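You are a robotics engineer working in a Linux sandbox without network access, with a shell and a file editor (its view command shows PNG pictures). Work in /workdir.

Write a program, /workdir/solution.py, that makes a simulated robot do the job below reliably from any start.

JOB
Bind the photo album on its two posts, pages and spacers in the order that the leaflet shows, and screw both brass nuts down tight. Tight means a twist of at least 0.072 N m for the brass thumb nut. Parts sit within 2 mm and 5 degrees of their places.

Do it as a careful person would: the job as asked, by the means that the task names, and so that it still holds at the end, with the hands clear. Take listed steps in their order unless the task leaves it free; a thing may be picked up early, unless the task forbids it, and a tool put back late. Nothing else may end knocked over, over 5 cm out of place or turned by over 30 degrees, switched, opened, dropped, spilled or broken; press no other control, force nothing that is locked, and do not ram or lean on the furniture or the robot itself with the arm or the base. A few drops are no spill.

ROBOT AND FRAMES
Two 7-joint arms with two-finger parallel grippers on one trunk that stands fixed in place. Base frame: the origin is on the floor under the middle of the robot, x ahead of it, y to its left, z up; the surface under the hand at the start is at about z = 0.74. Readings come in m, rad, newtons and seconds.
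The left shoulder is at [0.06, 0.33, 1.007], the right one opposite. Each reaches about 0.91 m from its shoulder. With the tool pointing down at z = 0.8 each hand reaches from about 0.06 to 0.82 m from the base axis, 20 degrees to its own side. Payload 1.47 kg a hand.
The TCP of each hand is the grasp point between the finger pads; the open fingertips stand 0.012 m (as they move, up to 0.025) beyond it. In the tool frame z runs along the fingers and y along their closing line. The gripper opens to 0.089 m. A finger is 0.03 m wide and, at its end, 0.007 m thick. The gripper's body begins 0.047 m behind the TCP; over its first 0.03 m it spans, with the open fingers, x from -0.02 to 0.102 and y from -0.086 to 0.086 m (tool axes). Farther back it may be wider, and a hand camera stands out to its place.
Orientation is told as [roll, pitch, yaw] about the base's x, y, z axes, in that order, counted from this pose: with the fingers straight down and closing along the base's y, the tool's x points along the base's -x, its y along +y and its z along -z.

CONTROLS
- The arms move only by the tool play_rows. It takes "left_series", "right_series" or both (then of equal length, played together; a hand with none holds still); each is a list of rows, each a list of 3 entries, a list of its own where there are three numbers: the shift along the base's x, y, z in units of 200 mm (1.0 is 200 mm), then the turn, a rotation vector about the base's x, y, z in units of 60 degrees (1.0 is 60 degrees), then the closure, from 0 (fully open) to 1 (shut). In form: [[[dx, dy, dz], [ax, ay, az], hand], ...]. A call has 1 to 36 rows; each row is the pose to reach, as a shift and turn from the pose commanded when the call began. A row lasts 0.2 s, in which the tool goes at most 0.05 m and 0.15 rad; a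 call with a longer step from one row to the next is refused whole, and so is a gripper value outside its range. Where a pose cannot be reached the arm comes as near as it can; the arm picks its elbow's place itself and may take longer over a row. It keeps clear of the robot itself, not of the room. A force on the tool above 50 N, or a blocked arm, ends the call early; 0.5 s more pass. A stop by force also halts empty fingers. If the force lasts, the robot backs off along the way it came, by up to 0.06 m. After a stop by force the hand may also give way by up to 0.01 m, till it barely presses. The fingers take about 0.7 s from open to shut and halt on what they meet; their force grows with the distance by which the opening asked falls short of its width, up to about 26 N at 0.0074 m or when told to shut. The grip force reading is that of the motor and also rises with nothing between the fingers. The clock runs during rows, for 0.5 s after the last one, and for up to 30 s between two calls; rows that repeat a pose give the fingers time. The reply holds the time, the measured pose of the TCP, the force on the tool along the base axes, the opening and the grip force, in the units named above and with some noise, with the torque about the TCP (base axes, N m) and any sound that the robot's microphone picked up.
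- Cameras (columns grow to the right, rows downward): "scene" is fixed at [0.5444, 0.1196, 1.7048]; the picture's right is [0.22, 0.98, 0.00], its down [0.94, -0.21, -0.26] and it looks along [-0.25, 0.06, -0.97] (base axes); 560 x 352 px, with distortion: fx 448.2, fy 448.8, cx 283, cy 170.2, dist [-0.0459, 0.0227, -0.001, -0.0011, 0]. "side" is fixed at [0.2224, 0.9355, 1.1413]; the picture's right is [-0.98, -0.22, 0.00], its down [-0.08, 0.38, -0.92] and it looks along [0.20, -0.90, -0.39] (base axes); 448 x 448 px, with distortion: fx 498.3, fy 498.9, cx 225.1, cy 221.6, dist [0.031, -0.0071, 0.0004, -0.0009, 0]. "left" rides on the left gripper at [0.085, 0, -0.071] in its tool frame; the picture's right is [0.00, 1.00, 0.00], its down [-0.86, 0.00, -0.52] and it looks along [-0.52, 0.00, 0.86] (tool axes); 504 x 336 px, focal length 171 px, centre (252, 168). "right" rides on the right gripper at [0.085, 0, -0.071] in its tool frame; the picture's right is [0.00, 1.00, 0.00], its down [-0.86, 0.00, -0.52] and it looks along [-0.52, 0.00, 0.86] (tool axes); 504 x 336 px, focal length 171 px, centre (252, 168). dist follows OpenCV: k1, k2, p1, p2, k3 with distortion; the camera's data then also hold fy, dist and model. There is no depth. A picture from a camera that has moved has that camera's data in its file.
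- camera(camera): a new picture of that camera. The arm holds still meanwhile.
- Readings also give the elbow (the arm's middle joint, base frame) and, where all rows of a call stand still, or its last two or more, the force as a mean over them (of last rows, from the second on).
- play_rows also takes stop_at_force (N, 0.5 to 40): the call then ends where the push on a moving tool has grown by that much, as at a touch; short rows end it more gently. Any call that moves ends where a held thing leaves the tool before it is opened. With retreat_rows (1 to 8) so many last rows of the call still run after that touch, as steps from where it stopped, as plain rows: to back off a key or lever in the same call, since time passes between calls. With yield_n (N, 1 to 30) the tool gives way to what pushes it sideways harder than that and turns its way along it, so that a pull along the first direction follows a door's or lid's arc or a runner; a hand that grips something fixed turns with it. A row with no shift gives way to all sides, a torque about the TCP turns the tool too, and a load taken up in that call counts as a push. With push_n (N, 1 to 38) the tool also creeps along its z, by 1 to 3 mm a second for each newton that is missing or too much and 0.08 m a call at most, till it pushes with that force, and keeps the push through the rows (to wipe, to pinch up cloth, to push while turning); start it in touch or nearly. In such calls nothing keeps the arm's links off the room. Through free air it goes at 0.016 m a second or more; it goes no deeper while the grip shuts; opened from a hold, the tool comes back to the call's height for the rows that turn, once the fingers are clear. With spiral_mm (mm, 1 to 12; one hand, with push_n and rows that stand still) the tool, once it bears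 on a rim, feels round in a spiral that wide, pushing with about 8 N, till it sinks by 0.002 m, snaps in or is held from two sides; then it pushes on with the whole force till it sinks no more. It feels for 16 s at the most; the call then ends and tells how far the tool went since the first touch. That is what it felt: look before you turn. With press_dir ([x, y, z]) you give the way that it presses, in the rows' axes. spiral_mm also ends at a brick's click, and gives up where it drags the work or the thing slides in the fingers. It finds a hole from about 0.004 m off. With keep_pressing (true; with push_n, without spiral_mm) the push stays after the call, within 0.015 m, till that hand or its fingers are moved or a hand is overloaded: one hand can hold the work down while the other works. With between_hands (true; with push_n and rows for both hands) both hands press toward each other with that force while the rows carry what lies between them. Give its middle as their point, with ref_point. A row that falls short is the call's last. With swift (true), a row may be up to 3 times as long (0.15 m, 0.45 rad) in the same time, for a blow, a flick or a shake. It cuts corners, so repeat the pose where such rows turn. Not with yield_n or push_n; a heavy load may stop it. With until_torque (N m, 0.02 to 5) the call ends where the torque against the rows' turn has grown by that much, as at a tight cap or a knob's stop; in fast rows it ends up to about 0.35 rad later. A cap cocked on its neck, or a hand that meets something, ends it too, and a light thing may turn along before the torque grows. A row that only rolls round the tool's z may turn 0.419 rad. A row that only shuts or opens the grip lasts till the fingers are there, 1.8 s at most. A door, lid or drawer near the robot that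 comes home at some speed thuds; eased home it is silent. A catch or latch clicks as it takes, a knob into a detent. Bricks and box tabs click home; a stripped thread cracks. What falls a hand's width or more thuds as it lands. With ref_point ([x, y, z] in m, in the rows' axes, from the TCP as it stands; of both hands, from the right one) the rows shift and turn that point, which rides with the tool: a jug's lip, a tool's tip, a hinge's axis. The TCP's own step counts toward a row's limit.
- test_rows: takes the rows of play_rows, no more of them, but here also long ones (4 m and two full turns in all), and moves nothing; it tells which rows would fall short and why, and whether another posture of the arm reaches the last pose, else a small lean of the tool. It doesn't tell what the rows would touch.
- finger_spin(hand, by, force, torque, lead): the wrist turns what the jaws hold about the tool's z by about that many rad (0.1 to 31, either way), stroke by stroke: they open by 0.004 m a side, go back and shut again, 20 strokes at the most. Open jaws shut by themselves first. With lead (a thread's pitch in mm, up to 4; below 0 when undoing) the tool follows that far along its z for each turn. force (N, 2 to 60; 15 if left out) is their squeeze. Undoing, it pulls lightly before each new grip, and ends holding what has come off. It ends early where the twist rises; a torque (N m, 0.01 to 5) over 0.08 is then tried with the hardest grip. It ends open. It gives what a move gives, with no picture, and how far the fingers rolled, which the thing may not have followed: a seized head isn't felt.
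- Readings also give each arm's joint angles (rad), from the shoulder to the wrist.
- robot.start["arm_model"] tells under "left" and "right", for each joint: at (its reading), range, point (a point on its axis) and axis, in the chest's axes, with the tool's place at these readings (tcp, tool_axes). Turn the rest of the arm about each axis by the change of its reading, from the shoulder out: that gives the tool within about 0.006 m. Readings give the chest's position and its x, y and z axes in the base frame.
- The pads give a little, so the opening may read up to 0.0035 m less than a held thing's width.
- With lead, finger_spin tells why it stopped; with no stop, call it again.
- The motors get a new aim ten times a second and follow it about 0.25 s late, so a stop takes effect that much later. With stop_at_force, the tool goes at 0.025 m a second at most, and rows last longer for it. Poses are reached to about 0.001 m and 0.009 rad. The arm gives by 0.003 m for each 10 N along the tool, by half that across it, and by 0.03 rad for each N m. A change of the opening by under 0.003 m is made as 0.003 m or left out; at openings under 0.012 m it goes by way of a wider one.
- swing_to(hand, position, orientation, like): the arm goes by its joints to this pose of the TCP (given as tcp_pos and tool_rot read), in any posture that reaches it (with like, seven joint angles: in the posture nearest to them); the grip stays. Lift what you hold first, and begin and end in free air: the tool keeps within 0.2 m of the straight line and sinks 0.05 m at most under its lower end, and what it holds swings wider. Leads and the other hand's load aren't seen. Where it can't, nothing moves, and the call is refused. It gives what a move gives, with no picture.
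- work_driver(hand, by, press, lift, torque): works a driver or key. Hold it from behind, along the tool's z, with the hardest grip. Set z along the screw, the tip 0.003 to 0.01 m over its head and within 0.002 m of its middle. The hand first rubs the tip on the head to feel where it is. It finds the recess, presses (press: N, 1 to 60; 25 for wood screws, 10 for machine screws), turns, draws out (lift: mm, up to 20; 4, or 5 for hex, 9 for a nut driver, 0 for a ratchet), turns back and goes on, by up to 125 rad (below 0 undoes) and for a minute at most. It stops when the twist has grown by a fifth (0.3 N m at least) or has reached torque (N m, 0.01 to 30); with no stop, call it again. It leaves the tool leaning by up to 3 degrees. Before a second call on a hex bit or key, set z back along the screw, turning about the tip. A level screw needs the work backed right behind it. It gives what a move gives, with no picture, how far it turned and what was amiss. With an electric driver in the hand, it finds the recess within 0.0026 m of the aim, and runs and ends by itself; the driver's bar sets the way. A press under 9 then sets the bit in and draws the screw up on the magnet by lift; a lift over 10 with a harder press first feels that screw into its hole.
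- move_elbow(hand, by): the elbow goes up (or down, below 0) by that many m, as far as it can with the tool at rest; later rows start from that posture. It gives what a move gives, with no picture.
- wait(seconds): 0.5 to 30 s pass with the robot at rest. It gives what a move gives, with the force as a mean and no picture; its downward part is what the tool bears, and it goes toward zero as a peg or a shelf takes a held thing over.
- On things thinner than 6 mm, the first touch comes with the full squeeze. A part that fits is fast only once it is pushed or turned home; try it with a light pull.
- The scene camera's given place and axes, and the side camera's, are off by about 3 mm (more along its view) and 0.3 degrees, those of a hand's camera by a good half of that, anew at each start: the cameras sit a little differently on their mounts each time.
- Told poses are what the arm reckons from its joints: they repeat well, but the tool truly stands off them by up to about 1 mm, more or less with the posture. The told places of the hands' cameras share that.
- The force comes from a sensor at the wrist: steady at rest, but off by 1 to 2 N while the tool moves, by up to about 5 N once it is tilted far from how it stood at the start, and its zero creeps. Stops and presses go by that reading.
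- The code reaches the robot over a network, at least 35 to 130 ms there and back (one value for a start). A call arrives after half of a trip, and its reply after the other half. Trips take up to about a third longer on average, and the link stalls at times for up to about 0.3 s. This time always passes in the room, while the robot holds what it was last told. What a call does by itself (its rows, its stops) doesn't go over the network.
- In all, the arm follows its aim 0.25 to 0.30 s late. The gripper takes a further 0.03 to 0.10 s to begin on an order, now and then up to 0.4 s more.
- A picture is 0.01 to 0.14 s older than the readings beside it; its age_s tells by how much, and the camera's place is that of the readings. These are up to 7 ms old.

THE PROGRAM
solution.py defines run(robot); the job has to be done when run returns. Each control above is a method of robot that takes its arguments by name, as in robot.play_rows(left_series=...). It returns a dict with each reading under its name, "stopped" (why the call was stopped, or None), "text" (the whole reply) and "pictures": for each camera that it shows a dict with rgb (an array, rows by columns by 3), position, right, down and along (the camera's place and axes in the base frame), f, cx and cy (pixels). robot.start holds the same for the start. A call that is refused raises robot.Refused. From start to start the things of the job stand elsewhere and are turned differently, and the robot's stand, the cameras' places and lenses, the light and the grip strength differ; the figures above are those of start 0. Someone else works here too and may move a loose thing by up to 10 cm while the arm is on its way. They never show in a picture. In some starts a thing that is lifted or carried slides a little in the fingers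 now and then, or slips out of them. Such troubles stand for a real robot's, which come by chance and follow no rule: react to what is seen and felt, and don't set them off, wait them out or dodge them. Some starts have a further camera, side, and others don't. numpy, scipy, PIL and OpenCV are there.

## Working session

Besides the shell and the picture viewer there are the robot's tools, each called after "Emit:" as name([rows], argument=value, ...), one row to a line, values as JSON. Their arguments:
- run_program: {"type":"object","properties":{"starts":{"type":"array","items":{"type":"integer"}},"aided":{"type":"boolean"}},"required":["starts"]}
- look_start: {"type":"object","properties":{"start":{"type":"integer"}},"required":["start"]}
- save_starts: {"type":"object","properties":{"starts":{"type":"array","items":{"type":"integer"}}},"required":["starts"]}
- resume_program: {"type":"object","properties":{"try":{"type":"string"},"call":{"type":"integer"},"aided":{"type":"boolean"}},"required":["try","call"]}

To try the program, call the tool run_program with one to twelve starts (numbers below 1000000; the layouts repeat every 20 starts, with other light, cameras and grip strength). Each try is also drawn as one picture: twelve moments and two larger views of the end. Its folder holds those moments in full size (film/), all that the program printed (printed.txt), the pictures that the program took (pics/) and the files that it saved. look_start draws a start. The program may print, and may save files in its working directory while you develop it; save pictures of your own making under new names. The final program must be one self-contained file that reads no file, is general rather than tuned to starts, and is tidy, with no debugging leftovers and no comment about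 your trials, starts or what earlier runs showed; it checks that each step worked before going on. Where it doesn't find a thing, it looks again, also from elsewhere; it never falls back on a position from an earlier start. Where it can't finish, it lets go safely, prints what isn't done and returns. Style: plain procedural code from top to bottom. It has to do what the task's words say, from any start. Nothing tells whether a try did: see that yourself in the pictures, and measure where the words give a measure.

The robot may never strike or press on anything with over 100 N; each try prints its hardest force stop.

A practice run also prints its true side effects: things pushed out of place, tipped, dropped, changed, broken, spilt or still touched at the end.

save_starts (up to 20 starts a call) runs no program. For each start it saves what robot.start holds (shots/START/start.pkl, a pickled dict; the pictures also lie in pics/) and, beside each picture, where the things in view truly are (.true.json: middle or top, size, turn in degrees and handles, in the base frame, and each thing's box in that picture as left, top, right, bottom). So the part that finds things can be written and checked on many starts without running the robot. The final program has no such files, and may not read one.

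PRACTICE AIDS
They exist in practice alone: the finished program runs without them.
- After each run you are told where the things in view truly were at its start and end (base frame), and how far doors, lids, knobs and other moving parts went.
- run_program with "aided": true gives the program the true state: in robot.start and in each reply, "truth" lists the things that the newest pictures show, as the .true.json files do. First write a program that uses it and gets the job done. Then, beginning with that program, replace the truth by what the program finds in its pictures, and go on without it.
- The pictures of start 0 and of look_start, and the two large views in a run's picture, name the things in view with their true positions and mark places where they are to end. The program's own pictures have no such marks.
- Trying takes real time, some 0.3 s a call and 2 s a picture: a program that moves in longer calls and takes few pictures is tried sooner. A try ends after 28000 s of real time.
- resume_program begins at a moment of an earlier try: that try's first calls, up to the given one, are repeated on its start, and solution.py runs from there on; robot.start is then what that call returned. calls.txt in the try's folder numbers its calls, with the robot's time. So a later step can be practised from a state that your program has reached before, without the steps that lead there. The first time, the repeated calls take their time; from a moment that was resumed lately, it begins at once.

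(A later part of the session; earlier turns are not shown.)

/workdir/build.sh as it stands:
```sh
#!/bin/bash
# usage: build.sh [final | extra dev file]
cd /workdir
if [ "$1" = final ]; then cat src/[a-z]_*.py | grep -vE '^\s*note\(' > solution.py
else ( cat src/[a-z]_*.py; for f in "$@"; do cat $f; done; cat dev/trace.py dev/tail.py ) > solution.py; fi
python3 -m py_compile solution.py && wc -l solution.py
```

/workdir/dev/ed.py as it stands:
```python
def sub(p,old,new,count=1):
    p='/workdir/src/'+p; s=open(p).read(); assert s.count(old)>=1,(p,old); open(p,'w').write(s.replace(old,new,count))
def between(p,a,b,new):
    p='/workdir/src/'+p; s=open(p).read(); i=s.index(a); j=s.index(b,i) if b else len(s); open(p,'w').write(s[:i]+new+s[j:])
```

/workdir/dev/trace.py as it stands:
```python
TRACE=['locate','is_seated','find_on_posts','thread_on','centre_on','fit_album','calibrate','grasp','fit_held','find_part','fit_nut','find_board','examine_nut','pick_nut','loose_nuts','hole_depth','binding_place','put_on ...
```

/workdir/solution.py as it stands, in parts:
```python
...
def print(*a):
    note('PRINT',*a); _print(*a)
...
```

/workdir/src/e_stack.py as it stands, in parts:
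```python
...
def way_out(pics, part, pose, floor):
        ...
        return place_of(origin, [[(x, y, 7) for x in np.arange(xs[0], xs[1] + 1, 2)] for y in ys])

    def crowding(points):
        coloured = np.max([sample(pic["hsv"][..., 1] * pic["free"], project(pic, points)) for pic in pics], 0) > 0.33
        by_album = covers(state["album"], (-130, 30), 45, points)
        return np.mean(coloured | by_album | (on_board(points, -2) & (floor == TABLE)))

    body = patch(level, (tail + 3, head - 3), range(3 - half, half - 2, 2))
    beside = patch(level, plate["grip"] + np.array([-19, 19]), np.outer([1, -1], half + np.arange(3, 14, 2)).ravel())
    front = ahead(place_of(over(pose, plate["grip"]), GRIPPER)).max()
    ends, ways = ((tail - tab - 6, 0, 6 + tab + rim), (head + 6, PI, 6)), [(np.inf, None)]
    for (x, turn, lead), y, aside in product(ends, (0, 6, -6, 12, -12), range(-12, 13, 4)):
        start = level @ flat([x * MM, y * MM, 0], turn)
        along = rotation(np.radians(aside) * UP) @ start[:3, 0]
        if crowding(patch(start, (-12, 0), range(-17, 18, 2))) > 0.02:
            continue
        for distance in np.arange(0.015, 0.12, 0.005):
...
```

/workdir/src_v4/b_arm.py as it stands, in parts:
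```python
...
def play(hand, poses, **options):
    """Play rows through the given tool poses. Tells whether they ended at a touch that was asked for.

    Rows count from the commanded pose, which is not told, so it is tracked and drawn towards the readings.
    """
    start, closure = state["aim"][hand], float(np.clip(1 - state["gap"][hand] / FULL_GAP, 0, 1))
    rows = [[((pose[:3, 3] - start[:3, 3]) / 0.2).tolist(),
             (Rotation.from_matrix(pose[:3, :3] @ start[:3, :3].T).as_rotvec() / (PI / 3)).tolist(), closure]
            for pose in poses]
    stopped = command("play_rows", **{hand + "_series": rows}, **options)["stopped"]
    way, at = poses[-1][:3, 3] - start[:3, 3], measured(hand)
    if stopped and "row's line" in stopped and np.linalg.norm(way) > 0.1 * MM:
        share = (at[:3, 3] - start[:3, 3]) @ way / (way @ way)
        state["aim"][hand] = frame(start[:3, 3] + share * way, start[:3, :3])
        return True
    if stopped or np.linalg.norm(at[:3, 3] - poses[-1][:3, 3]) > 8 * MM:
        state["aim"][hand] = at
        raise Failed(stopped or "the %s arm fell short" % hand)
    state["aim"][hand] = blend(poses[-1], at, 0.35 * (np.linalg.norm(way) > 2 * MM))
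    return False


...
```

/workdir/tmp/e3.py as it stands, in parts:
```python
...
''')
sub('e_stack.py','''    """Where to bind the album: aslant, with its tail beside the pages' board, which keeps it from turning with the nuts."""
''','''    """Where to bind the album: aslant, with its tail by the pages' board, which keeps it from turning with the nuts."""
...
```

Emit:
resume_program(try="048_start5020", call=305)

```text
start 5020: the program ran to its end; ended at 552 s after 128 calls; force stops 0; side effects: none; picture: runs/057_start5020/film.png
truly, at the start (base frame, m): album back middle [0.398, 0.178, 0.76], turned 65.0 degrees; lake page middle [0.453, 0.33, 0.759], turned -90.0 degrees; spacer strip middle [0.48, 0.025, 0.757], turned -90.0 degrees; poppies page middle [0.317, 0.44, 0.759], turned -90.0 degrees; spacer strip middle [0.425, 0.025, 0.757], turned -90.0 degrees; sunset page middle [0.453, 0.44, 0.759], turned -90.0 degrees; spacer strip middle [0.37, 0.025, 0.757], turned -90.0 degrees; daisies page middle [0.317, 0.33, 0.759], turned -90.0 degrees; album cover middle [0.435, -0.09, 0.756], turned -90.0 degrees; brass thumb nut middle [0.304, -0.053, 0.754], turned -146.0 degrees; brass thumb nut middle [0.484, 0.099, 0.746], turned -150.0 degrees; album cover board middle [0.39, -0.035, 0.748], turned -90.0 degrees; album page board middle [0.39, 0.385, 0.748], turned -90.0 degrees; cardboard base middle [0.411, -0.249, 0.745], turned 81.0 degrees; photo album leaflet middle [0.675, 0.189, 0.873], turned -97.0 degrees
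truly, at the end (base frame, m): album back middle [0.312, 0.205, 0.76], turned -111.0 degrees; lake page middle [0.308, 0.206, 0.749], turned -111.0 degrees; spacer strip middle [0.356, 0.187, 0.75], turned -111.0 degrees; poppies page middle [0.307, 0.206, 0.754], turned -111.0 degrees; spacer strip middle [0.356, 0.188, 0.755], turned -111.0 degrees; sunset page middle [0.308, 0.206, 0.76], turned -111.0 degrees; spacer strip middle [0.37, 0.025, 0.757], turned -90.0 degrees; daisies page middle [0.317, 0.33, 0.759], turned -90.0 degrees; album cover middle [0.435, -0.09, 0.756], turned -90.0 degrees; brass thumb nut middle [0.304, -0.053, 0.754], turned -146.0 degrees; brass thumb nut middle [0.484, 0.099, 0.746], turned -150.0 degrees; cardboard base middle [0.411, -0.249, 0.745], turned 81.0 degrees; album page board middle [0.39, 0.385, 0.748], turned -90.0 degrees; album cover board middle [0.39, -0.035, 0.748], turned -90.0 degrees; photo album leaflet middle [0.675, 0.189, 0.873], turned -97.0 degrees
The orange: the fingers came down on something.
The orange: the fingers came down on something.
done ['blue', 'spacer', 'red', 'spacer', 'orange']
clock 552 cpu 15 pics 39
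```

```bash
cd /workdir; grep -nE "way_out|push_n|# locate|floors|PRINT" runs/057_start5020/log.txt | sed -E 's/play_rows //; s/j3=.*j7=[-0-9.]+//; s/ r\[[^]]*\]//;s/<push_clear<attempt<locate_clear//; s/ T\[[^]]*\]//' | cut -c1-150 | head -12; ./build.sh dev/e13.py
```

```text
34:# locate ['orange'] -> (left, [475.2, 380.4, 747.1] yaw -7.4 lean 0.3)
39:# PRINT The orange: the fingers came down on something.
71:# locate ['orange'] -> (left, [475.0, 380.2, 746.5] yaw -7.5 lean 0.1)
77:# way_out 0.45 77 [(0.16, ('[-121.0, 0.0, 0.0] yaw -0.0 lean 0.0', array([76.,  6.,  0.]))), (0.172, ('[-121.0, 6.0, 0.0] yaw -0.0 lean 0.0', array
81:54 t456.5 move<add_part {'push_n': 4} L p[471.7, 397.0, 767.5] F[-2.2, -0.8, 3.5] w86.8 g1.9  E[-0.3, 0.4, 1.7]
93:# locate ['orange'] -> (left, [529.2, 379.8, 746.8] yaw -7.3 lean 0.1)
98:# PRINT The orange: the fingers came down on something.
130:# locate ['orange'] -> (left, [529.2, 379.6, 746.5] yaw -7.6 lean 0.4)
136:# way_out 0.083 71 [(0.151, ('[-121.0, -0.0, 0.0] yaw -0.0 lean 0.0', array([36., -5.,  0.]))), (0.158, ('[-121.0, -0.0, 0.0] yaw -0.0 lean 0.0', 
140:96 t508.7 move<add_part {'push_n': 4} L p[486.1, 385.9, 767.6] F[-2.3, -0.3, 3.4] w86.8 g2.1  E[0.0, 0.5, 2.1]
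152:# locate ['orange'] -> (left, [543.7, 377.7, 746.4] yaw -7.7 lean 0.7)
188:# PRINT done ['blue', 'spacer', 'red', 'spacer', 'orange']
1848 solution.py
```

Emit:
run_program(starts=[10,12], aided=true)

```text
start 10: the program ran to its end; ended at 486 s after 347 calls; force stops 0; side effects: none; picture: runs/058_start10/film.png
truly, at the start (base frame, m): album back middle [0.379, 0.067, 0.76], turned -118.0 degrees; lake page middle [0.529, 0.237, 0.759], turned -87.0 degrees; spacer strip middle [0.53, -0.075, 0.757], turned -90.0 degrees; poppies page middle [0.388, 0.34, 0.759], turned -87.0 degrees; spacer strip middle [0.475, -0.075, 0.757], turned -90.0 degrees; sunset page middle [0.524, 0.347, 0.759], turned -87.0 degrees; spacer strip middle [0.42, -0.075, 0.757], turned -90.0 degrees; daisies page middle [0.393, 0.23, 0.759], turned -87.0 degrees; album cover middle [0.485, -0.19, 0.756], turned -90.0 degrees; brass thumb nut middle [0.305, -0.252, 0.754], turned -122.0 degrees; brass thumb nut middle [0.563, 0.001, 0.747], turned 7.0 degrees; cardboard base middle [0.461, -0.343, 0.745], turned 90.0 degrees; album cover board middle [0.44, -0.135, 0.748], turned -90.0 degrees; album page board middle [0.463, 0.289, 0.748], turned -87.0 degrees; photo album leaflet middle [0.745, 0.147, 0.873], turned -97.0 degrees
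truly, at the end (base frame, m): album back middle [0.391, 0.107, 0.76], turned -108.0 degrees; lake page middle [0.387, 0.109, 0.749], turned -108.0 degrees; spacer strip middle [0.53, -0.075, 0.757], turned -90.0 degrees; poppies page middle [0.387, 0.338, 0.759], turned -81.0 degrees; spacer strip middle [0.475, -0.075, 0.757], turned -90.0 degrees; sunset page middle [0.555, 0.297, 0.751], turned -90.0 degrees; spacer strip middle [0.42, -0.075, 0.757], turned -90.0 degrees; daisies page middle [0.393, 0.235, 0.759], turned -90.0 degrees; album cover middle [0.485, -0.19, 0.756], turned -90.0 degrees; brass thumb nut middle [0.305, -0.252, 0.754], turned -122.0 degrees; brass thumb nut middle [0.563, 0.001, 0.747], turned 7.0 degrees; cardboard base middle [0.461, -0.343, 0.745], turned 90.0 degrees; album cover board middle [0.44, -0.135, 0.748], turned -90.0 degrees; album page board middle [0.464, 0.289, 0.748], turned -87.0 degrees
The blue: stopped in row 7 (left hand): the held thing left the tool; the commanded pose is now the measured one.
the fingers came down on something
Trying another way, as the fingers came down on something.
the fingers came down on something
the fingers came down on something
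the fingers came down on something
the fingers came down on something
the fingers missed what they were to take
orange o xRo xSxSo xSxSo xSo
clock 486 cpu 53 pics 81

start 12: the program ran to its end; ended at 391 s after 269 calls; force stops 0; side effects: none; picture: runs/058_start12/film.png
truly, at the start (base frame, m): album back middle [0.56, 0.223, 0.76], turned 62.0 degrees; lake page middle [0.603, 0.38, 0.759], turned -90.0 degrees; spacer strip middle [0.625, 0.076, 0.757], turned -87.0 degrees; poppies page middle [0.467, 0.49, 0.759], turned -90.0 degrees; spacer strip middle [0.57, 0.073, 0.757], turned -87.0 degrees; sunset page middle [0.603, 0.49, 0.759], turned -90.0 degrees; spacer strip middle [0.515, 0.07, 0.757], turned -87.0 degrees; daisies page middle [0.467, 0.38, 0.759], turned -90.0 degrees; album cover middle [0.586, -0.041, 0.756], turned -87.0 degrees; brass thumb nut middle [0.576, -0.107, 0.754], turned 64.0 degrees; brass thumb nut middle [0.463, 0.021, 0.754], turned 135.0 degrees; album cover board middle [0.538, 0.011, 0.748], turned -87.0 degrees; cardboard base middle [0.538, -0.196, 0.745], turned 93.0 degrees; album page board middle [0.54, 0.435, 0.748], turned -90.0 degrees; photo album leaflet middle [0.819, 0.135, 0.873], turned -87.0 degrees
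truly, at the end (base frame, m): album back middle [0.41, 0.257, 0.76], turned -131.0 degrees; lake page middle [0.407, 0.26, 0.749], turned -131.0 degrees; spacer strip middle [0.625, 0.076, 0.757], turned -87.0 degrees; poppies page middle [0.466, 0.486, 0.759], turned -87.0 degrees; spacer strip middle [0.57, 0.073, 0.757], turned -87.0 degrees; sunset page middle [0.632, 0.441, 0.751], turned -91.0 degrees; spacer strip middle [0.515, 0.07, 0.757], turned -87.0 degrees; daisies page middle [0.466, 0.383, 0.759], turned -92.0 degrees; album cover middle [0.586, -0.041, 0.756], turned -87.0 degrees; brass thumb nut middle [0.576, -0.107, 0.754], turned 64.0 degrees; brass thumb nut middle [0.463, 0.021, 0.754], turned 135.0 degrees; album page board middle [0.54, 0.435, 0.748], turned -90.0 degrees; cardboard base middle [0.538, -0.196, 0.745], turned 93.0 degrees; album cover board middle [0.538, 0.011, 0.748], turned -87.0 degrees
the fingers came down on something
the fingers came down on something
the fingers came down on something
the fingers came down on something
orange o xSo xSo xRo xSo
clock 391 cpu 38 pics 59
```

```bash
cd /workdir; python3 - <<'E'
import sys; sys.path.insert(0,'dev')
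from ed import *
sub('e_stack.py','np.array([-19, 19])','np.array([-22, 22])')
E
./build.sh final; cp solution.py dev/final_v5.py; awk 'length>120' solution.py | wc -l; python3 -m pyflakes solution.py 2>&1 | head; grep -nE "note\(|truth|open\(|pickle" solution.py; diff dev/final_v4.py solution.py
```

```text
1705 solution.py
0
python3.13: No module named pyflakes
1a2,3
> from itertools import product
> 
1087d1088
<     state["lost"][part] = pose
1097a1099,1171
> def on_board(points, inset):
>     """Which points lie over a board, by at least inset mm."""
>     x, y = np.subtract(BOARD_HALF, inset)
>     return np.any([covers(board, (-x, x), y, points) for board in state["boards"]], 0)
> 
> 
> def way_out(pics, part, pose, floor):
>     """How to push a long part along over bare ground till the fingers have room beside it.
> 
>     Returns the pose at which a fingertip is to be set down, with x facing the part's end, and the stroke; or None.
>     At a page's tail, the fingertip first rides over the tab and the rim, up to the photo.
>     """
>     plate, middle, level = PLATE[kind_of(part)], middle_of(part, pose), flat([*pose[:2, 3], floor], yaw_of(pose))
>     (tail, head), half = plate["x"], plate["half"]
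>     tab, rim = (10, 5) if part in PAGES else (0, 0)
>     pics = [hide(pic, pose, (tail - tab, head), half, (-plate["under"], plate["thick"])) for pic in pics]
> 
>     def patch(origin, xs, ys):
>         return place_of(origin, [[(x, y, 7) for x in np.arange(xs[0], xs[1] + 1, 2)] for y in ys])
> 
>     def crowding(points):
>         coloured = np.max([sample(pic["hsv"][..., 1] * pic["free"], project(pic, points)) for pic in pics], 0) > 0.33
>         by_album = covers(state["album"], (-130, 30), 45, points)
>         return np.mean(coloured | by_album | (on_board(points, -2) & (floor == TABLE)))
> 
>     body = patch(level, (tail + 3, head - 3), range(3 - half, half - 2, 2))
>     beside = patch(level, plate["grip"] + np.array([-22, 22]), np.outer([1, -1], half + np.arange(3, 14, 2)).ravel())
>     front = ahead(place_of(over(pose, plate["grip"]), GRIPPER)).max()
>     ends, ways = ((tail - tab - 6, 0, 6 + tab + rim), (head + 6, PI, 6)), [(np.inf, None)]
>     for (x, turn, lead), y, aside in product(ends, (0, 6, -6, 12, -12), range(-12, 13, 4)):
>         start = level @ flat([x * MM, y * MM, 0], turn)
>         along = rotation(np.radians(aside) * UP) @ start[:3, 0]
>         if crowding(patch(start, (-12, 0), range(-17, 18, 2))) > 0.02:
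>             continue
>         for distance in np.arange(0.015, 0.12, 0.005):
>             shift = distance * along
>             borne = ahead(middle + shift) > -0.16 if floor == TABLE else on_board(middle + shift, 25)
>             if not borne or crowding(body + shift) > crowding(body) + 0.02:
>                 break
>             if crowding(beside + shift) < min(crowding(beside) - 0.04, 0.04):
>                 cost = crowding(beside + shift) + distance + 0.002 * (abs(y) + abs(aside))
>                 ways.append((cost + 5 * max(front + shift[0] - 0.23, 0), (start, shift + lead * MM * along)))
>     return min(ways, key=lambda way: way[0])[1]
> 
> 
> def push_clear(hand, part, pose):
>     """Push a long part that lies flat and hemmed in to a freer place, if there is a way.
> 
>     One finger's flat pad pushes against its end, while the tool is rolled so that the other one passes above it.
>     """
>     floor = floor_under(pose[:3, 3])
>     if part == "spacer" or floor > BOARD or max(pose[2, 3], middle_of(part, pose)[2]) > floor + 5 * MM:
>         return
>     way = way_out(look_along(hand, pose), part, pose, floor)
>     if way is None:
>         return
>     (start, stroke), gap = way, 86
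>     rolled = start @ frame([0, 0, 0], rotation([0, -0.095, 0]))
>     goal = min((rolled @ tool([gap / 2 * MM, 0, finger_length(gap) * MM], turn) for turn in (PI / 2, -PI / 2)),
>                key=lambda goal: abs(wrist_angle(hand, goal)))
>     state["gap"][hand] = gap
>     move(hand, at_height(goal, TRAVEL))
>     move(hand, at_height(goal, goal[2, 3] + 0.016), step=15)
>     press = {"push_n": 4} if lower(hand, goal[2, 3] - 0.003, 2) else {}
>     z = max(measured(hand)[2, 3], goal[2, 3])
>     if z > goal[2, 3] + 0.003:
>         raise Failed("the fingers came down on something")
>     move(hand, frame(stroke) @ at_height(goal, z), step=4, **press)
>     state["aim"][hand], state["lost"][part] = measured(hand), frame(stroke) @ pose
>     move(hand, frame(4 * MM * (UP - start[:3, 0])) @ state["aim"][hand])
>     rise(hand)
> 
> 
1099c1173
<     """Find a part, given the poses at which it could not be taken. One that seems stuck is first laid elsewhere."""
---
>     """Find a part, given the poses at which it could not be taken. One that seems stuck is first moved elsewhere."""
1102,1104c1176,1178
<         for count in range(5):
<             before = pose
<             lay_clear(hand, part, pose, count)
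---
>         for rescue, *way in [(push_clear,)] + [(lay_clear, count) for count in range(5)]:
>             before = state["lost"][part] = pose
>             attempt(rescue, hand, part, pose, *way)
```

Emit:
run_program(starts=[140,141,142,143,144,145,146,147,148,149])

```text
start 140: the program ran to its end; ended at 902 s after 418 calls; force stops 0; side effects: none; picture: runs/059_start140/film.png
truly, at the start (base frame, m): album back middle [0.398, 0.178, 0.76], turned 65.0 degrees; lake page middle [0.453, 0.33, 0.759], turned -90.0 degrees; spacer strip middle [0.48, 0.025, 0.757], turned -90.0 degrees; poppies page middle [0.317, 0.44, 0.759], turned -90.0 degrees; spacer strip middle [0.425, 0.025, 0.757], turned -90.0 degrees; sunset page middle [0.453, 0.44, 0.759], turned -90.0 degrees; spacer strip middle [0.37, 0.025, 0.757], turned -90.0 degrees; daisies page middle [0.317, 0.33, 0.759], turned -90.0 degrees; album cover middle [0.435, -0.09, 0.756], turned -90.0 degrees; brass thumb nut middle [0.304, -0.053, 0.754], turned -146.0 degrees; brass thumb nut middle [0.484, 0.099, 0.746], turned -150.0 degrees; album page board middle [0.39, 0.385, 0.748], turned -90.0 degrees; album cover board middle [0.39, -0.035, 0.748], turned -90.0 degrees; cardboard base middle [0.411, -0.249, 0.745], turned 81.0 degrees; photo album leaflet middle [0.675, 0.189, 0.873], turned -97.0 degrees
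truly, at the end (base frame, m): album back middle [0.309, 0.204, 0.76], turned -113.0 degrees; lake page middle [0.304, 0.205, 0.749], turned -113.0 degrees; spacer strip middle [0.352, 0.185, 0.755], turned -112.0 degrees; poppies page middle [0.304, 0.206, 0.754], turned -112.0 degrees; spacer strip middle [0.352, 0.186, 0.75], turned -112.0 degrees; sunset page middle [0.304, 0.205, 0.76], turned -112.0 degrees; spacer strip middle [0.352, 0.186, 0.761], turned -112.0 degrees; daisies page middle [0.304, 0.206, 0.765], turned -113.0 degrees; album cover middle [0.309, 0.204, 0.768], turned -113.0 degrees; brass thumb nut middle [0.346, 0.169, 0.778], turned 159.0 degrees; brass thumb nut middle [0.359, 0.202, 0.778], turned -112.0 degrees; cardboard base middle [0.411, -0.249, 0.745], turned 81.0 degrees; album page board middle [0.39, 0.385, 0.748], turned -90.0 degrees; album cover board middle [0.39, -0.035, 0.748], turned -90.0 degrees; photo album leaflet middle [0.675, 0.189, 0.873], turned -97.0 degrees
The album is bound and both nuts are tight.

start 141: the program ran to its end; ended at 900 s after 404 calls; force stops 0; side effects: none; picture: runs/059_start141/film.png
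truly, at the start (base frame, m): album back middle [0.465, 0.07, 0.76], turned 167.0 degrees; lake page middle [0.503, 0.23, 0.759], turned -90.0 degrees; spacer strip middle [0.536, -0.077, 0.757], turned -90.0 degrees; poppies page middle [0.367, 0.34, 0.759], turned -90.0 degrees; spacer strip middle [0.481, -0.077, 0.757], turned -90.0 degrees; sunset page middle [0.503, 0.34, 0.759], turned -90.0 degrees; spacer strip middle [0.426, -0.077, 0.757], turned -90.0 degrees; daisies page middle [0.367, 0.23, 0.759], turned -90.0 degrees; album cover middle [0.491, -0.192, 0.756], turned -90.0 degrees; brass thumb nut middle [0.337, -0.158, 0.754], turned 176.0 degrees; brass thumb nut middle [0.372, -0.239, 0.754], turned 34.0 degrees; cardboard base middle [0.426, -0.344, 0.745], turned 91.0 degrees; album page board middle [0.44, 0.285, 0.748], turned -90.0 degrees; album cover board middle [0.446, -0.137, 0.748], turned -90.0 degrees; photo album leaflet middle [0.744, 0.009, 0.873], turned -99.0 degrees
truly, at the end (base frame, m): album back middle [0.353, 0.103, 0.76], turned -116.0 degrees; lake page middle [0.348, 0.104, 0.749], turned -116.0 degrees; spacer strip middle [0.395, 0.082, 0.761], turned -117.0 degrees; poppies page middle [0.349, 0.105, 0.754], turned -117.0 degrees; spacer strip middle [0.395, 0.082, 0.75], turned -117.0 degrees; sunset page middle [0.349, 0.106, 0.76], turned -117.0 degrees; spacer strip middle [0.395, 0.082, 0.755], turned -117.0 degrees; daisies page middle [0.349, 0.105, 0.765], turned -117.0 degrees; album cover middle [0.353, 0.103, 0.768], turned -117.0 degrees; brass thumb nut middle [0.403, 0.098, 0.778], turned 122.0 degrees; brass thumb nut middle [0.387, 0.066, 0.778], turned -19.0 degrees; cardboard base middle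 [0.426, -0.344, 0.745], turned 91.0 degrees; album cover board middle [0.446, -0.137, 0.748], turned -90.0 degrees; album page board middle [0.44, 0.285, 0.748], turned -90.0 degrees
The album is bound and both nuts are tight.

start 142: the program ran to its end; ended at 1027 s after 492 calls; force stops 0; side effects: none; picture: runs/059_start142/film.png
truly, at the start (base frame, m): album back middle [0.516, 0.128, 0.76], turned 28.0 degrees; lake page middle [0.553, 0.28, 0.759], turned -90.0 degrees; spacer strip middle [0.58, -0.025, 0.757], turned -90.0 degrees; poppies page middle [0.417, 0.39, 0.759], turned -90.0 degrees; spacer strip middle [0.525, -0.025, 0.757], turned -90.0 degrees; sunset page middle [0.553, 0.39, 0.759], turned -90.0 degrees; spacer strip middle [0.47, -0.025, 0.757], turned -90.0 degrees; daisies page middle [0.417, 0.28, 0.759], turned -90.0 degrees; album cover middle [0.535, -0.14, 0.756], turned -90.0 degrees; brass thumb nut middle [0.621, 0.036, 0.754], turned -89.0 degrees; brass thumb nut middle [0.328, -0.087, 0.746], turned 35.0 degrees; album cover board middle [0.49, -0.085, 0.748], turned -90.0 degrees; cardboard base middle [0.457, -0.292, 0.745], turned 95.0 degrees; album page board middle [0.49, 0.335, 0.748], turned -90.0 degrees; photo album leaflet middle [0.817, 0.067, 0.873], turned -106.0 degrees
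truly, at the end (base frame, m): album back middle [0.408, 0.155, 0.76], turned -112.0 degrees; lake page middle [0.403, 0.157, 0.749], turned -112.0 degrees; spacer strip middle [0.452, 0.138, 0.75], turned -112.0 degrees; poppies page middle [0.404, 0.157, 0.754], turned -112.0 degrees; spacer strip middle [0.452, 0.138, 0.761], turned -112.0 degrees; sunset page middle [0.403, 0.157, 0.76], turned -112.0 degrees; spacer strip middle [0.451, 0.138, 0.755], turned -112.0 degrees; daisies page middle [0.404, 0.158, 0.765], turned -112.0 degrees; album cover middle [0.409, 0.156, 0.768], turned -112.0 degrees; brass thumb nut middle [0.445, 0.121, 0.778], turned -10.0 degrees; brass thumb nut middle [0.459, 0.154, 0.778], turned -40.0 degrees; cardboard base middle [0.457, -0.292, 0.745], turned 95.0 degrees; album page board middle [0.49, 0.335, 0.748], turned -90.0 degrees; album cover board middle [0.49, -0.085, 0.748], turned -90.0 degrees
The album is bound and both nuts are tight.

start 143: the program ran to its end; ended at 892 s after 386 calls; force stops 0; side effects: none; picture: runs/059_start143/film.png
truly, at the start (base frame, m): album back middle [0.415, 0.168, 0.76], turned -61.0 degrees; lake page middle [0.453, 0.33, 0.759], turned -90.0 degrees; spacer strip middle [0.494, 0.027, 0.757], turned -88.0 degrees; poppies page middle [0.317, 0.44, 0.759], turned -90.0 degrees; spacer strip middle [0.439, 0.025, 0.757], turned -88.0 degrees; sunset page middle [0.453, 0.44, 0.759], turned -90.0 degrees; spacer strip middle [0.384, 0.023, 0.757], turned -88.0 degrees; daisies page middle [0.317, 0.33, 0.759], turned -90.0 degrees; album cover middle [0.454, -0.089, 0.756], turned -88.0 degrees; brass thumb nut middle [0.299, -0.132, 0.754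], turned -87.0 degrees; brass thumb nut middle [0.345, -0.123, 0.754], turned 176.0 degrees; album page board middle [0.39, 0.385, 0.748], turned -90.0 degrees; album cover board middle [0.407, -0.036, 0.748], turned -88.0 degrees; photo album leaflet middle [0.713, 0.217, 0.873], turned -87.0 degrees; cardboard base middle [0.39, -0.24, 0.745], turned 90.0 degrees
truly, at the end (base frame, m): album back middle [0.303, 0.202, 0.76], turned -115.0 degrees; lake page middle [0.298, 0.204, 0.749], turned -114.0 degrees; spacer strip middle [0.345, 0.182, 0.755], turned -114.0 degrees; poppies page middle [0.298, 0.204, 0.754], turned -114.0 degrees; spacer strip middle [0.345, 0.182, 0.75], turned -114.0 degrees; sunset page middle [0.298, 0.203, 0.76], turned -114.0 degrees; spacer strip middle [0.345, 0.183, 0.761], turned -114.0 degrees; daisies page middle [0.298, 0.204, 0.765], turned -115.0 degrees; album cover middle [0.303, 0.202, 0.768], turned -114.0 degrees; brass thumb nut middle [0.338, 0.166, 0.778], turned -140.0 degrees; brass thumb nut middle [0.353, 0.198, 0.778], turned 121.0 degrees; cardboard base middle [0.39, -0.24, 0.745], turned 90.0 degrees; album page board middle [0.39, 0.385, 0.748], turned -90.0 degrees; album cover board middle [0.407, -0.036, 0.748], turned -88.0 degrees; photo album leaflet middle [0.713, 0.217, 0.873], turned -87.0 degrees
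The album is bound and both nuts are tight.

start 144: the program ran to its end; ended at 950 s after 431 calls; force stops 0; side effects: none; picture: runs/059_start144/film.png
truly, at the start (base frame, m): album back middle [0.567, 0.129, 0.76], turned -54.0 degrees; lake page middle [0.603, 0.28, 0.759], turned -90.0 degrees; spacer strip middle [0.644, -0.026, 0.757], turned -91.0 degrees; poppies page middle [0.467, 0.39, 0.759], turned -90.0 degrees; spacer strip middle [0.589, -0.026, 0.757], turned -91.0 degrees; sunset page middle [0.603, 0.39, 0.759], turned -90.0 degrees; spacer strip middle [0.534, -0.025, 0.757], turned -91.0 degrees; daisies page middle [0.467, 0.28, 0.759], turned -90.0 degrees; album cover middle [0.598, -0.141, 0.756], turned -91.0 degrees; brass thumb nut middle [0.403, -0.121, 0.747], turned -81.0 degrees; brass thumb nut middle [0.475, -0.07, 0.754], turned -179.0 degrees; album page board middle [0.54, 0.335, 0.748], turned -90.0 degrees; cardboard base middle [0.55, -0.3, 0.745], turned 95.0 degrees; album cover board middle [0.554, -0.086, 0.748], turned -91.0 degrees
truly, at the end (base frame, m): album back middle [0.461, 0.156, 0.76], turned -112.0 degrees; lake page middle [0.456, 0.158, 0.749], turned -111.0 degrees; spacer strip middle [0.504, 0.138, 0.75], turned -111.0 degrees; poppies page middle [0.456, 0.158, 0.754], turned -112.0 degrees; spacer strip middle [0.504, 0.139, 0.755], turned -112.0 degrees; sunset page middle [0.455, 0.158, 0.76], turned -111.0 degrees; spacer strip middle [0.504, 0.139, 0.761], turned -111.0 degrees; daisies page middle [0.456, 0.158, 0.765], turned -112.0 degrees; album cover middle [0.46, 0.156, 0.768], turned -112.0 degrees; brass thumb nut middle [0.511, 0.155, 0.778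], turned 46.0 degrees; brass thumb nut middle [0.497, 0.122, 0.778], turned 128.0 degrees; cardboard base middle [0.55, -0.3, 0.745], turned 95.0 degrees; album page board middle [0.54, 0.335, 0.748], turned -90.0 degrees; album cover board middle [0.554, -0.086, 0.748], turned -91.0 degrees
The album is bound and both nuts are tight.

start 145: the program ran to its end; ended at 865 s after 397 calls; force stops 0; side effects: none; picture: runs/059_start145/film.png
truly, at the start (base frame, m): album back middle [0.45, 0.171, 0.76], turned 42.0 degrees; lake page middle [0.503, 0.33, 0.759], turned -90.0 degrees; spacer strip middle [0.535, 0.023, 0.757], turned -89.0 degrees; poppies page middle [0.367, 0.44, 0.759], turned -90.0 degrees; spacer strip middle [0.48, 0.022, 0.757], turned -89.0 degrees; sunset page middle [0.503, 0.44, 0.759], turned -90.0 degrees; spacer strip middle [0.425, 0.021, 0.757], turned -89.0 degrees; daisies page middle [0.367, 0.33, 0.759], turned -90.0 degrees; album cover middle [0.491, -0.093, 0.756], turned -89.0 degrees; brass thumb nut middle [0.314, 0.024, 0.754], turned -80.0 degrees; brass thumb nut middle [0.361, -0.16, 0.754], turned -138.0 degrees; cardboard base middle [0.488, -0.25, 0.745], turned 89.0 degrees; album cover board middle [0.446, -0.039, 0.748], turned -89.0 degrees; album page board middle [0.44, 0.385, 0.748], turned -90.0 degrees; photo album leaflet middle [0.757, 0.08, 0.873], turned -105.0 degrees
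truly, at the end (base frame, m): album back middle [0.352, 0.207, 0.76], turned -110.0 degrees; lake page middle [0.347, 0.208, 0.749], turned -109.0 degrees; spacer strip middle [0.396, 0.191, 0.755], turned -110.0 degrees; poppies page middle [0.347, 0.209, 0.754], turned -110.0 degrees; spacer strip middle [0.396, 0.191, 0.75], turned -110.0 degrees; sunset page middle [0.347, 0.209, 0.76], turned -110.0 degrees; spacer strip middle [0.396, 0.191, 0.761], turned -110.0 degrees; daisies page middle [0.348, 0.209, 0.765], turned -110.0 degrees; album cover middle [0.352, 0.208, 0.768], turned -110.0 degrees; brass thumb nut middle [0.39, 0.174, 0.778], turned -68.0 degrees; brass thumb nut middle [0.402, 0.208, 0.778], turned 173.0 degrees; cardboard base middle [0.488, -0.25, 0.745], turned 89.0 degrees; album page board middle [0.44, 0.385, 0.748], turned -90.0 degrees; album cover board middle [0.446, -0.039, 0.748], turned -89.0 degrees
The album is bound and both nuts are tight.

start 146: the program ran to its end; ended at 874 s after 395 calls; force stops 0; side effects: none; picture: runs/059_start146/film.png
truly, at the start (base frame, m): album back middle [0.382, 0.179, 0.76], turned -123.0 degrees; lake page middle [0.453, 0.33, 0.759], turned -90.0 degrees; spacer strip middle [0.48, 0.025, 0.757], turned -90.0 degrees; poppies page middle [0.317, 0.44, 0.759], turned -90.0 degrees; spacer strip middle [0.425, 0.025, 0.757], turned -90.0 degrees; sunset page middle [0.453, 0.44, 0.759], turned -90.0 degrees; spacer strip middle [0.37, 0.025, 0.757], turned -90.0 degrees; daisies page middle [0.317, 0.33, 0.759], turned -90.0 degrees; album cover middle [0.435, -0.09, 0.756], turned -90.0 degrees; brass thumb nut middle [0.339, 0.012, 0.754], turned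 92.0 degrees; brass thumb nut middle [0.308, -0.039, 0.754], turned -5.0 degrees; album page board middle [0.39, 0.385, 0.748], turned -90.0 degrees; album cover board middle [0.39, -0.035, 0.748], turned -90.0 degrees; cardboard base middle [0.451, -0.241, 0.745], turned 87.0 degrees; photo album leaflet middle [0.712, 0.139, 0.873], turned -81.0 degrees
truly, at the end (base frame, m): album back middle [0.312, 0.203, 0.76], turned -114.0 degrees; lake page middle [0.307, 0.205, 0.749], turned -114.0 degrees; spacer strip middle [0.354, 0.184, 0.755], turned -114.0 degrees; poppies page middle [0.307, 0.205, 0.754], turned -114.0 degrees; spacer strip middle [0.355, 0.184, 0.75], turned -114.0 degrees; sunset page middle [0.307, 0.205, 0.76], turned -113.0 degrees; spacer strip middle [0.355, 0.184, 0.761], turned -113.0 degrees; daisies page middle [0.307, 0.206, 0.765], turned -115.0 degrees; album cover middle [0.312, 0.203, 0.768], turned -114.0 degrees; brass thumb nut middle [0.347, 0.168, 0.778], turned 33.0 degrees; brass thumb nut middle [0.362, 0.2, 0.778], turned -61.0 degrees; cardboard base middle [0.451, -0.241, 0.745], turned 87.0 degrees; album page board middle [0.39, 0.385, 0.748], turned -90.0 degrees; album cover board middle [0.39, -0.035, 0.748], turned -90.0 degrees
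The album is bound and both nuts are tight.

start 147: the program ran to its end; ended at 856 s after 387 calls; force stops 0; side effects: none; picture: runs/059_start147/film.png
truly, at the start (base frame, m): album back middle [0.442, 0.12, 0.76], turned -83.0 degrees; lake page middle [0.553, 0.28, 0.759], turned -90.0 degrees; spacer strip middle [0.578, -0.021, 0.757], turned -87.0 degrees; poppies page middle [0.417, 0.39, 0.759], turned -90.0 degrees; spacer strip middle [0.523, -0.024, 0.757], turned -87.0 degrees; sunset page middle [0.553, 0.39, 0.759], turned -90.0 degrees; spacer strip middle [0.468, -0.027, 0.757], turned -87.0 degrees; daisies page middle [0.417, 0.28, 0.759], turned -90.0 degrees; album cover middle [0.539, -0.138, 0.756], turned -87.0 degrees; brass thumb nut middle [0.536, -0.083, 0.754], turned 169.0 degrees; brass thumb nut middle [0.432, -0.174, 0.754], turned -129.0 degrees; cardboard base middle [0.44, -0.296, 0.745], turned 90.0 degrees; album page board middle [0.49, 0.335, 0.748], turned -90.0 degrees; album cover board middle [0.491, -0.086, 0.748], turned -87.0 degrees; photo album leaflet middle [0.776, 0.136, 0.873], turned -89.0 degrees
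truly, at the end (base frame, m): album back middle [0.409, 0.157, 0.76], turned -110.0 degrees; lake page middle [0.404, 0.158, 0.749], turned -110.0 degrees; spacer strip middle [0.453, 0.141, 0.75], turned -110.0 degrees; poppies page middle [0.404, 0.159, 0.754], turned -110.0 degrees; spacer strip middle [0.453, 0.141, 0.761], turned -110.0 degrees; sunset page middle [0.404, 0.158, 0.76], turned -110.0 degrees; spacer strip middle [0.453, 0.141, 0.755], turned -110.0 degrees; daisies page middle [0.404, 0.159, 0.765], turned -110.0 degrees; album cover middle [0.409, 0.157, 0.768], turned -110.0 degrees; brass thumb nut middle [0.447, 0.124, 0.778], turned 119.0 degrees; brass thumb nut middle [0.459, 0.158, 0.778], turned -174.0 degrees; cardboard base middle [0.44, -0.296, 0.745], turned 90.0 degrees; album page board middle [0.49, 0.335, 0.748], turned -90.0 degrees; album cover board middle [0.491, -0.086, 0.748], turned -87.0 degrees
The album is bound and both nuts are tight.

start 148: the program ran to its end; ended at 951 s after 452 calls; force stops 0; side effects: none; picture: runs/059_start148/film.png
truly, at the start (base frame, m): album back middle [0.535, 0.195, 0.76], turned -98.0 degrees; lake page middle [0.553, 0.33, 0.759], turned -90.0 degrees; spacer strip middle [0.58, 0.025, 0.757], turned -90.0 degrees; poppies page middle [0.417, 0.44, 0.759], turned -90.0 degrees; spacer strip middle [0.525, 0.025, 0.757], turned -90.0 degrees; sunset page middle [0.553, 0.44, 0.759], turned -90.0 degrees; spacer strip middle [0.47, 0.025, 0.757], turned -90.0 degrees; daisies page middle [0.417, 0.33, 0.759], turned -90.0 degrees; album cover middle [0.535, -0.09, 0.756], turned -90.0 degrees; brass thumb nut middle [0.487, -0.033, 0.754],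 turned 131.0 degrees; brass thumb nut middle [0.378, -0.158, 0.754], turned -140.0 degrees; cardboard base middle [0.532, -0.25, 0.745], turned 84.0 degrees; album cover board middle [0.49, -0.035, 0.748], turned -90.0 degrees; album page board middle [0.49, 0.385, 0.748], turned -90.0 degrees; photo album leaflet middle [0.784, 0.091, 0.873], turned -94.0 degrees
truly, at the end (base frame, m): album back middle [0.406, 0.203, 0.76], turned -114.0 degrees; lake page middle [0.401, 0.205, 0.749], turned -114.0 degrees; spacer strip middle [0.448, 0.184, 0.75], turned -114.0 degrees; poppies page middle [0.401, 0.205, 0.754], turned -114.0 degrees; spacer strip middle [0.449, 0.184, 0.755], turned -114.0 degrees; sunset page middle [0.401, 0.206, 0.76], turned -114.0 degrees; spacer strip middle [0.449, 0.184, 0.761], turned -114.0 degrees; daisies page middle [0.401, 0.205, 0.765], turned -114.0 degrees; album cover middle [0.406, 0.204, 0.768], turned -114.0 degrees; brass thumb nut middle [0.442, 0.168, 0.778], turned 74.0 degrees; brass thumb nut middle [0.456, 0.201, 0.778], turned 164.0 degrees; cardboard base middle [0.532, -0.25, 0.745], turned 84.0 degrees; album page board middle [0.49, 0.385, 0.748], turned -90.0 degrees; album cover board middle [0.49, -0.035, 0.748], turned -90.0 degrees
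The album: stopped in row 5 (left hand): the held thing left the tool; the commanded pose is now the measured one.
The green: stopped in row 5 (left hand): the held thing left the tool; the commanded pose is now the measured one.
The album is bound and both nuts are tight.

start 149: the program ran to its end; ended at 1296 s after 676 calls; force stops 0; side effects: none; picture: runs/059_start149/film.png
truly, at the start (base frame, m): album back middle [0.48, 0.055, 0.76], turned 80.0 degrees; lake page middle [0.503, 0.23, 0.759], turned -90.0 degrees; spacer strip middle [0.53, -0.075, 0.757], turned -90.0 degrees; poppies page middle [0.367, 0.34, 0.759], turned -90.0 degrees; spacer strip middle [0.475, -0.075, 0.757], turned -90.0 degrees; sunset page middle [0.503, 0.34, 0.759], turned -90.0 degrees; spacer strip middle [0.42, -0.075, 0.757], turned -90.0 degrees; daisies page middle [0.367, 0.23, 0.759], turned -90.0 degrees; album cover middle [0.485, -0.19, 0.756], turned -90.0 degrees; brass thumb nut middle [0.328, -0.095, 0.754], turned 142.0 degrees; brass thumb nut middle [0.379, -0.282, 0.746], turned -167.0 degrees; album page board middle [0.44, 0.285, 0.748], turned -90.0 degrees; photo album leaflet middle [0.72, 0.016, 0.873], turned -89.0 degrees; cardboard base middle [0.447, -0.348, 0.745], turned 93.0 degrees; album cover board middle [0.44, -0.135, 0.748], turned -90.0 degrees
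truly, at the end (base frame, m): album back middle [0.355, 0.106, 0.76], turned -113.0 degrees; lake page middle [0.35, 0.108, 0.749], turned -113.0 degrees; spacer strip middle [0.398, 0.088, 0.75], turned -114.0 degrees; poppies page middle [0.35, 0.107, 0.754], turned -113.0 degrees; spacer strip middle [0.398, 0.088, 0.755], turned -113.0 degrees; sunset page middle [0.35, 0.108, 0.76], turned -113.0 degrees; spacer strip middle [0.398, 0.088, 0.761], turned -113.0 degrees; daisies page middle [0.35, 0.108, 0.765], turned -114.0 degrees; album cover middle [0.354, 0.107, 0.768], turned -113.0 degrees; brass thumb nut middle [0.405, 0.104, 0.778], turned 99.0 degrees; brass thumb nut middle [0.391, 0.071, 0.778], turned 135.0 degrees; cardboard base middle [0.447, -0.348, 0.745], turned 93.0 degrees; album cover board middle [0.44, -0.135, 0.748], turned -90.0 degrees; album page board middle [0.44, 0.286, 0.748], turned -90.0 degrees
The red: the holes did not go over the posts.
The album is bound and both nuts are tight.
```

```bash
cd /workdir; cat > dev/ends.py <<'E'
import sys,glob,cv2,numpy as np,os
ims=[]
for d in sorted(glob.glob(f'/workdir/runs/{sys.argv[1]}_start*')):
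    f=max((p for p in glob.glob(d+'/pics/*.png') if 'scene' not in p and 'side' not in p),key=lambda p:int(os.path.basename(p).split('_')[0]))
    im=cv2.imread(f)[30:230,152:352]; im=cv2.resize(im,None,fx=1.4,fy=1.4,interpolation=cv2.INTER_CUBIC)
    cv2.putText(im,d.split('start')[-1],(4,18),0,0.6,(0,255,255),2); ims.append(im)
cv2.imwrite('/tmp/v.png',np.vstack([np.hstack(ims[i:i+5]) for i in range(0,10,5)]))
E
python3 dev/ends.py 059
```

```text
(no output)
```

View /tmp/v.png

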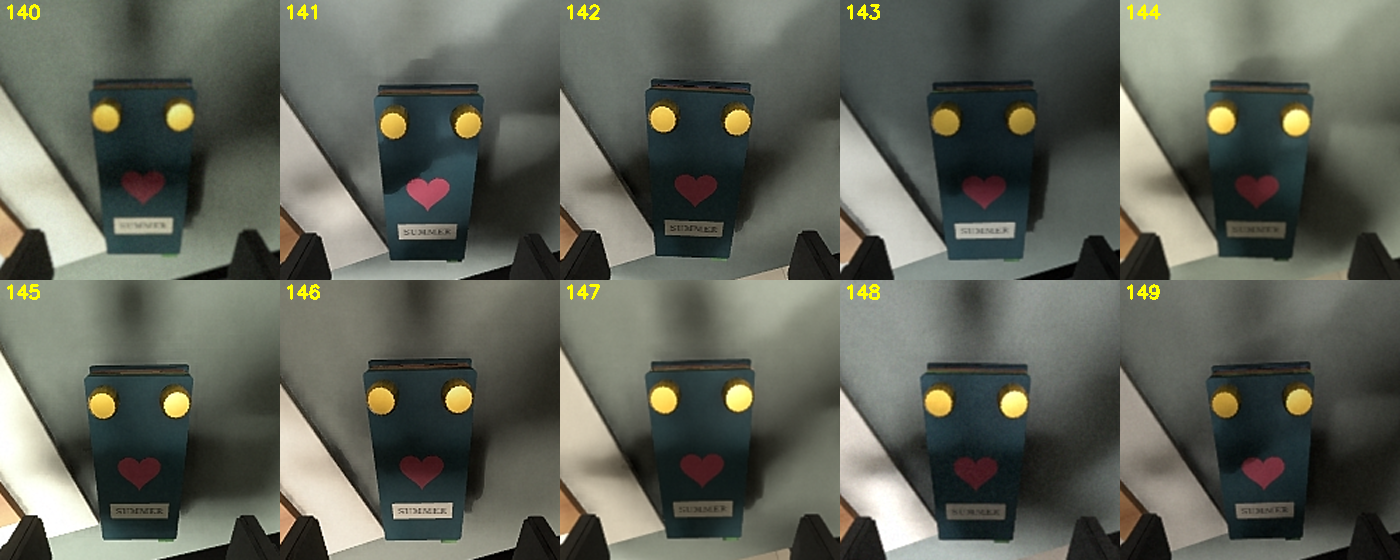

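```bash
cd /workdir && cmp solution.py dev/final_v5.py && echo same && wc -l solution.py && python3 -c "import ast;ast.parse(open('solution.py').read());print('ok')"
```

```text
same
1705 solution.py
ok
```

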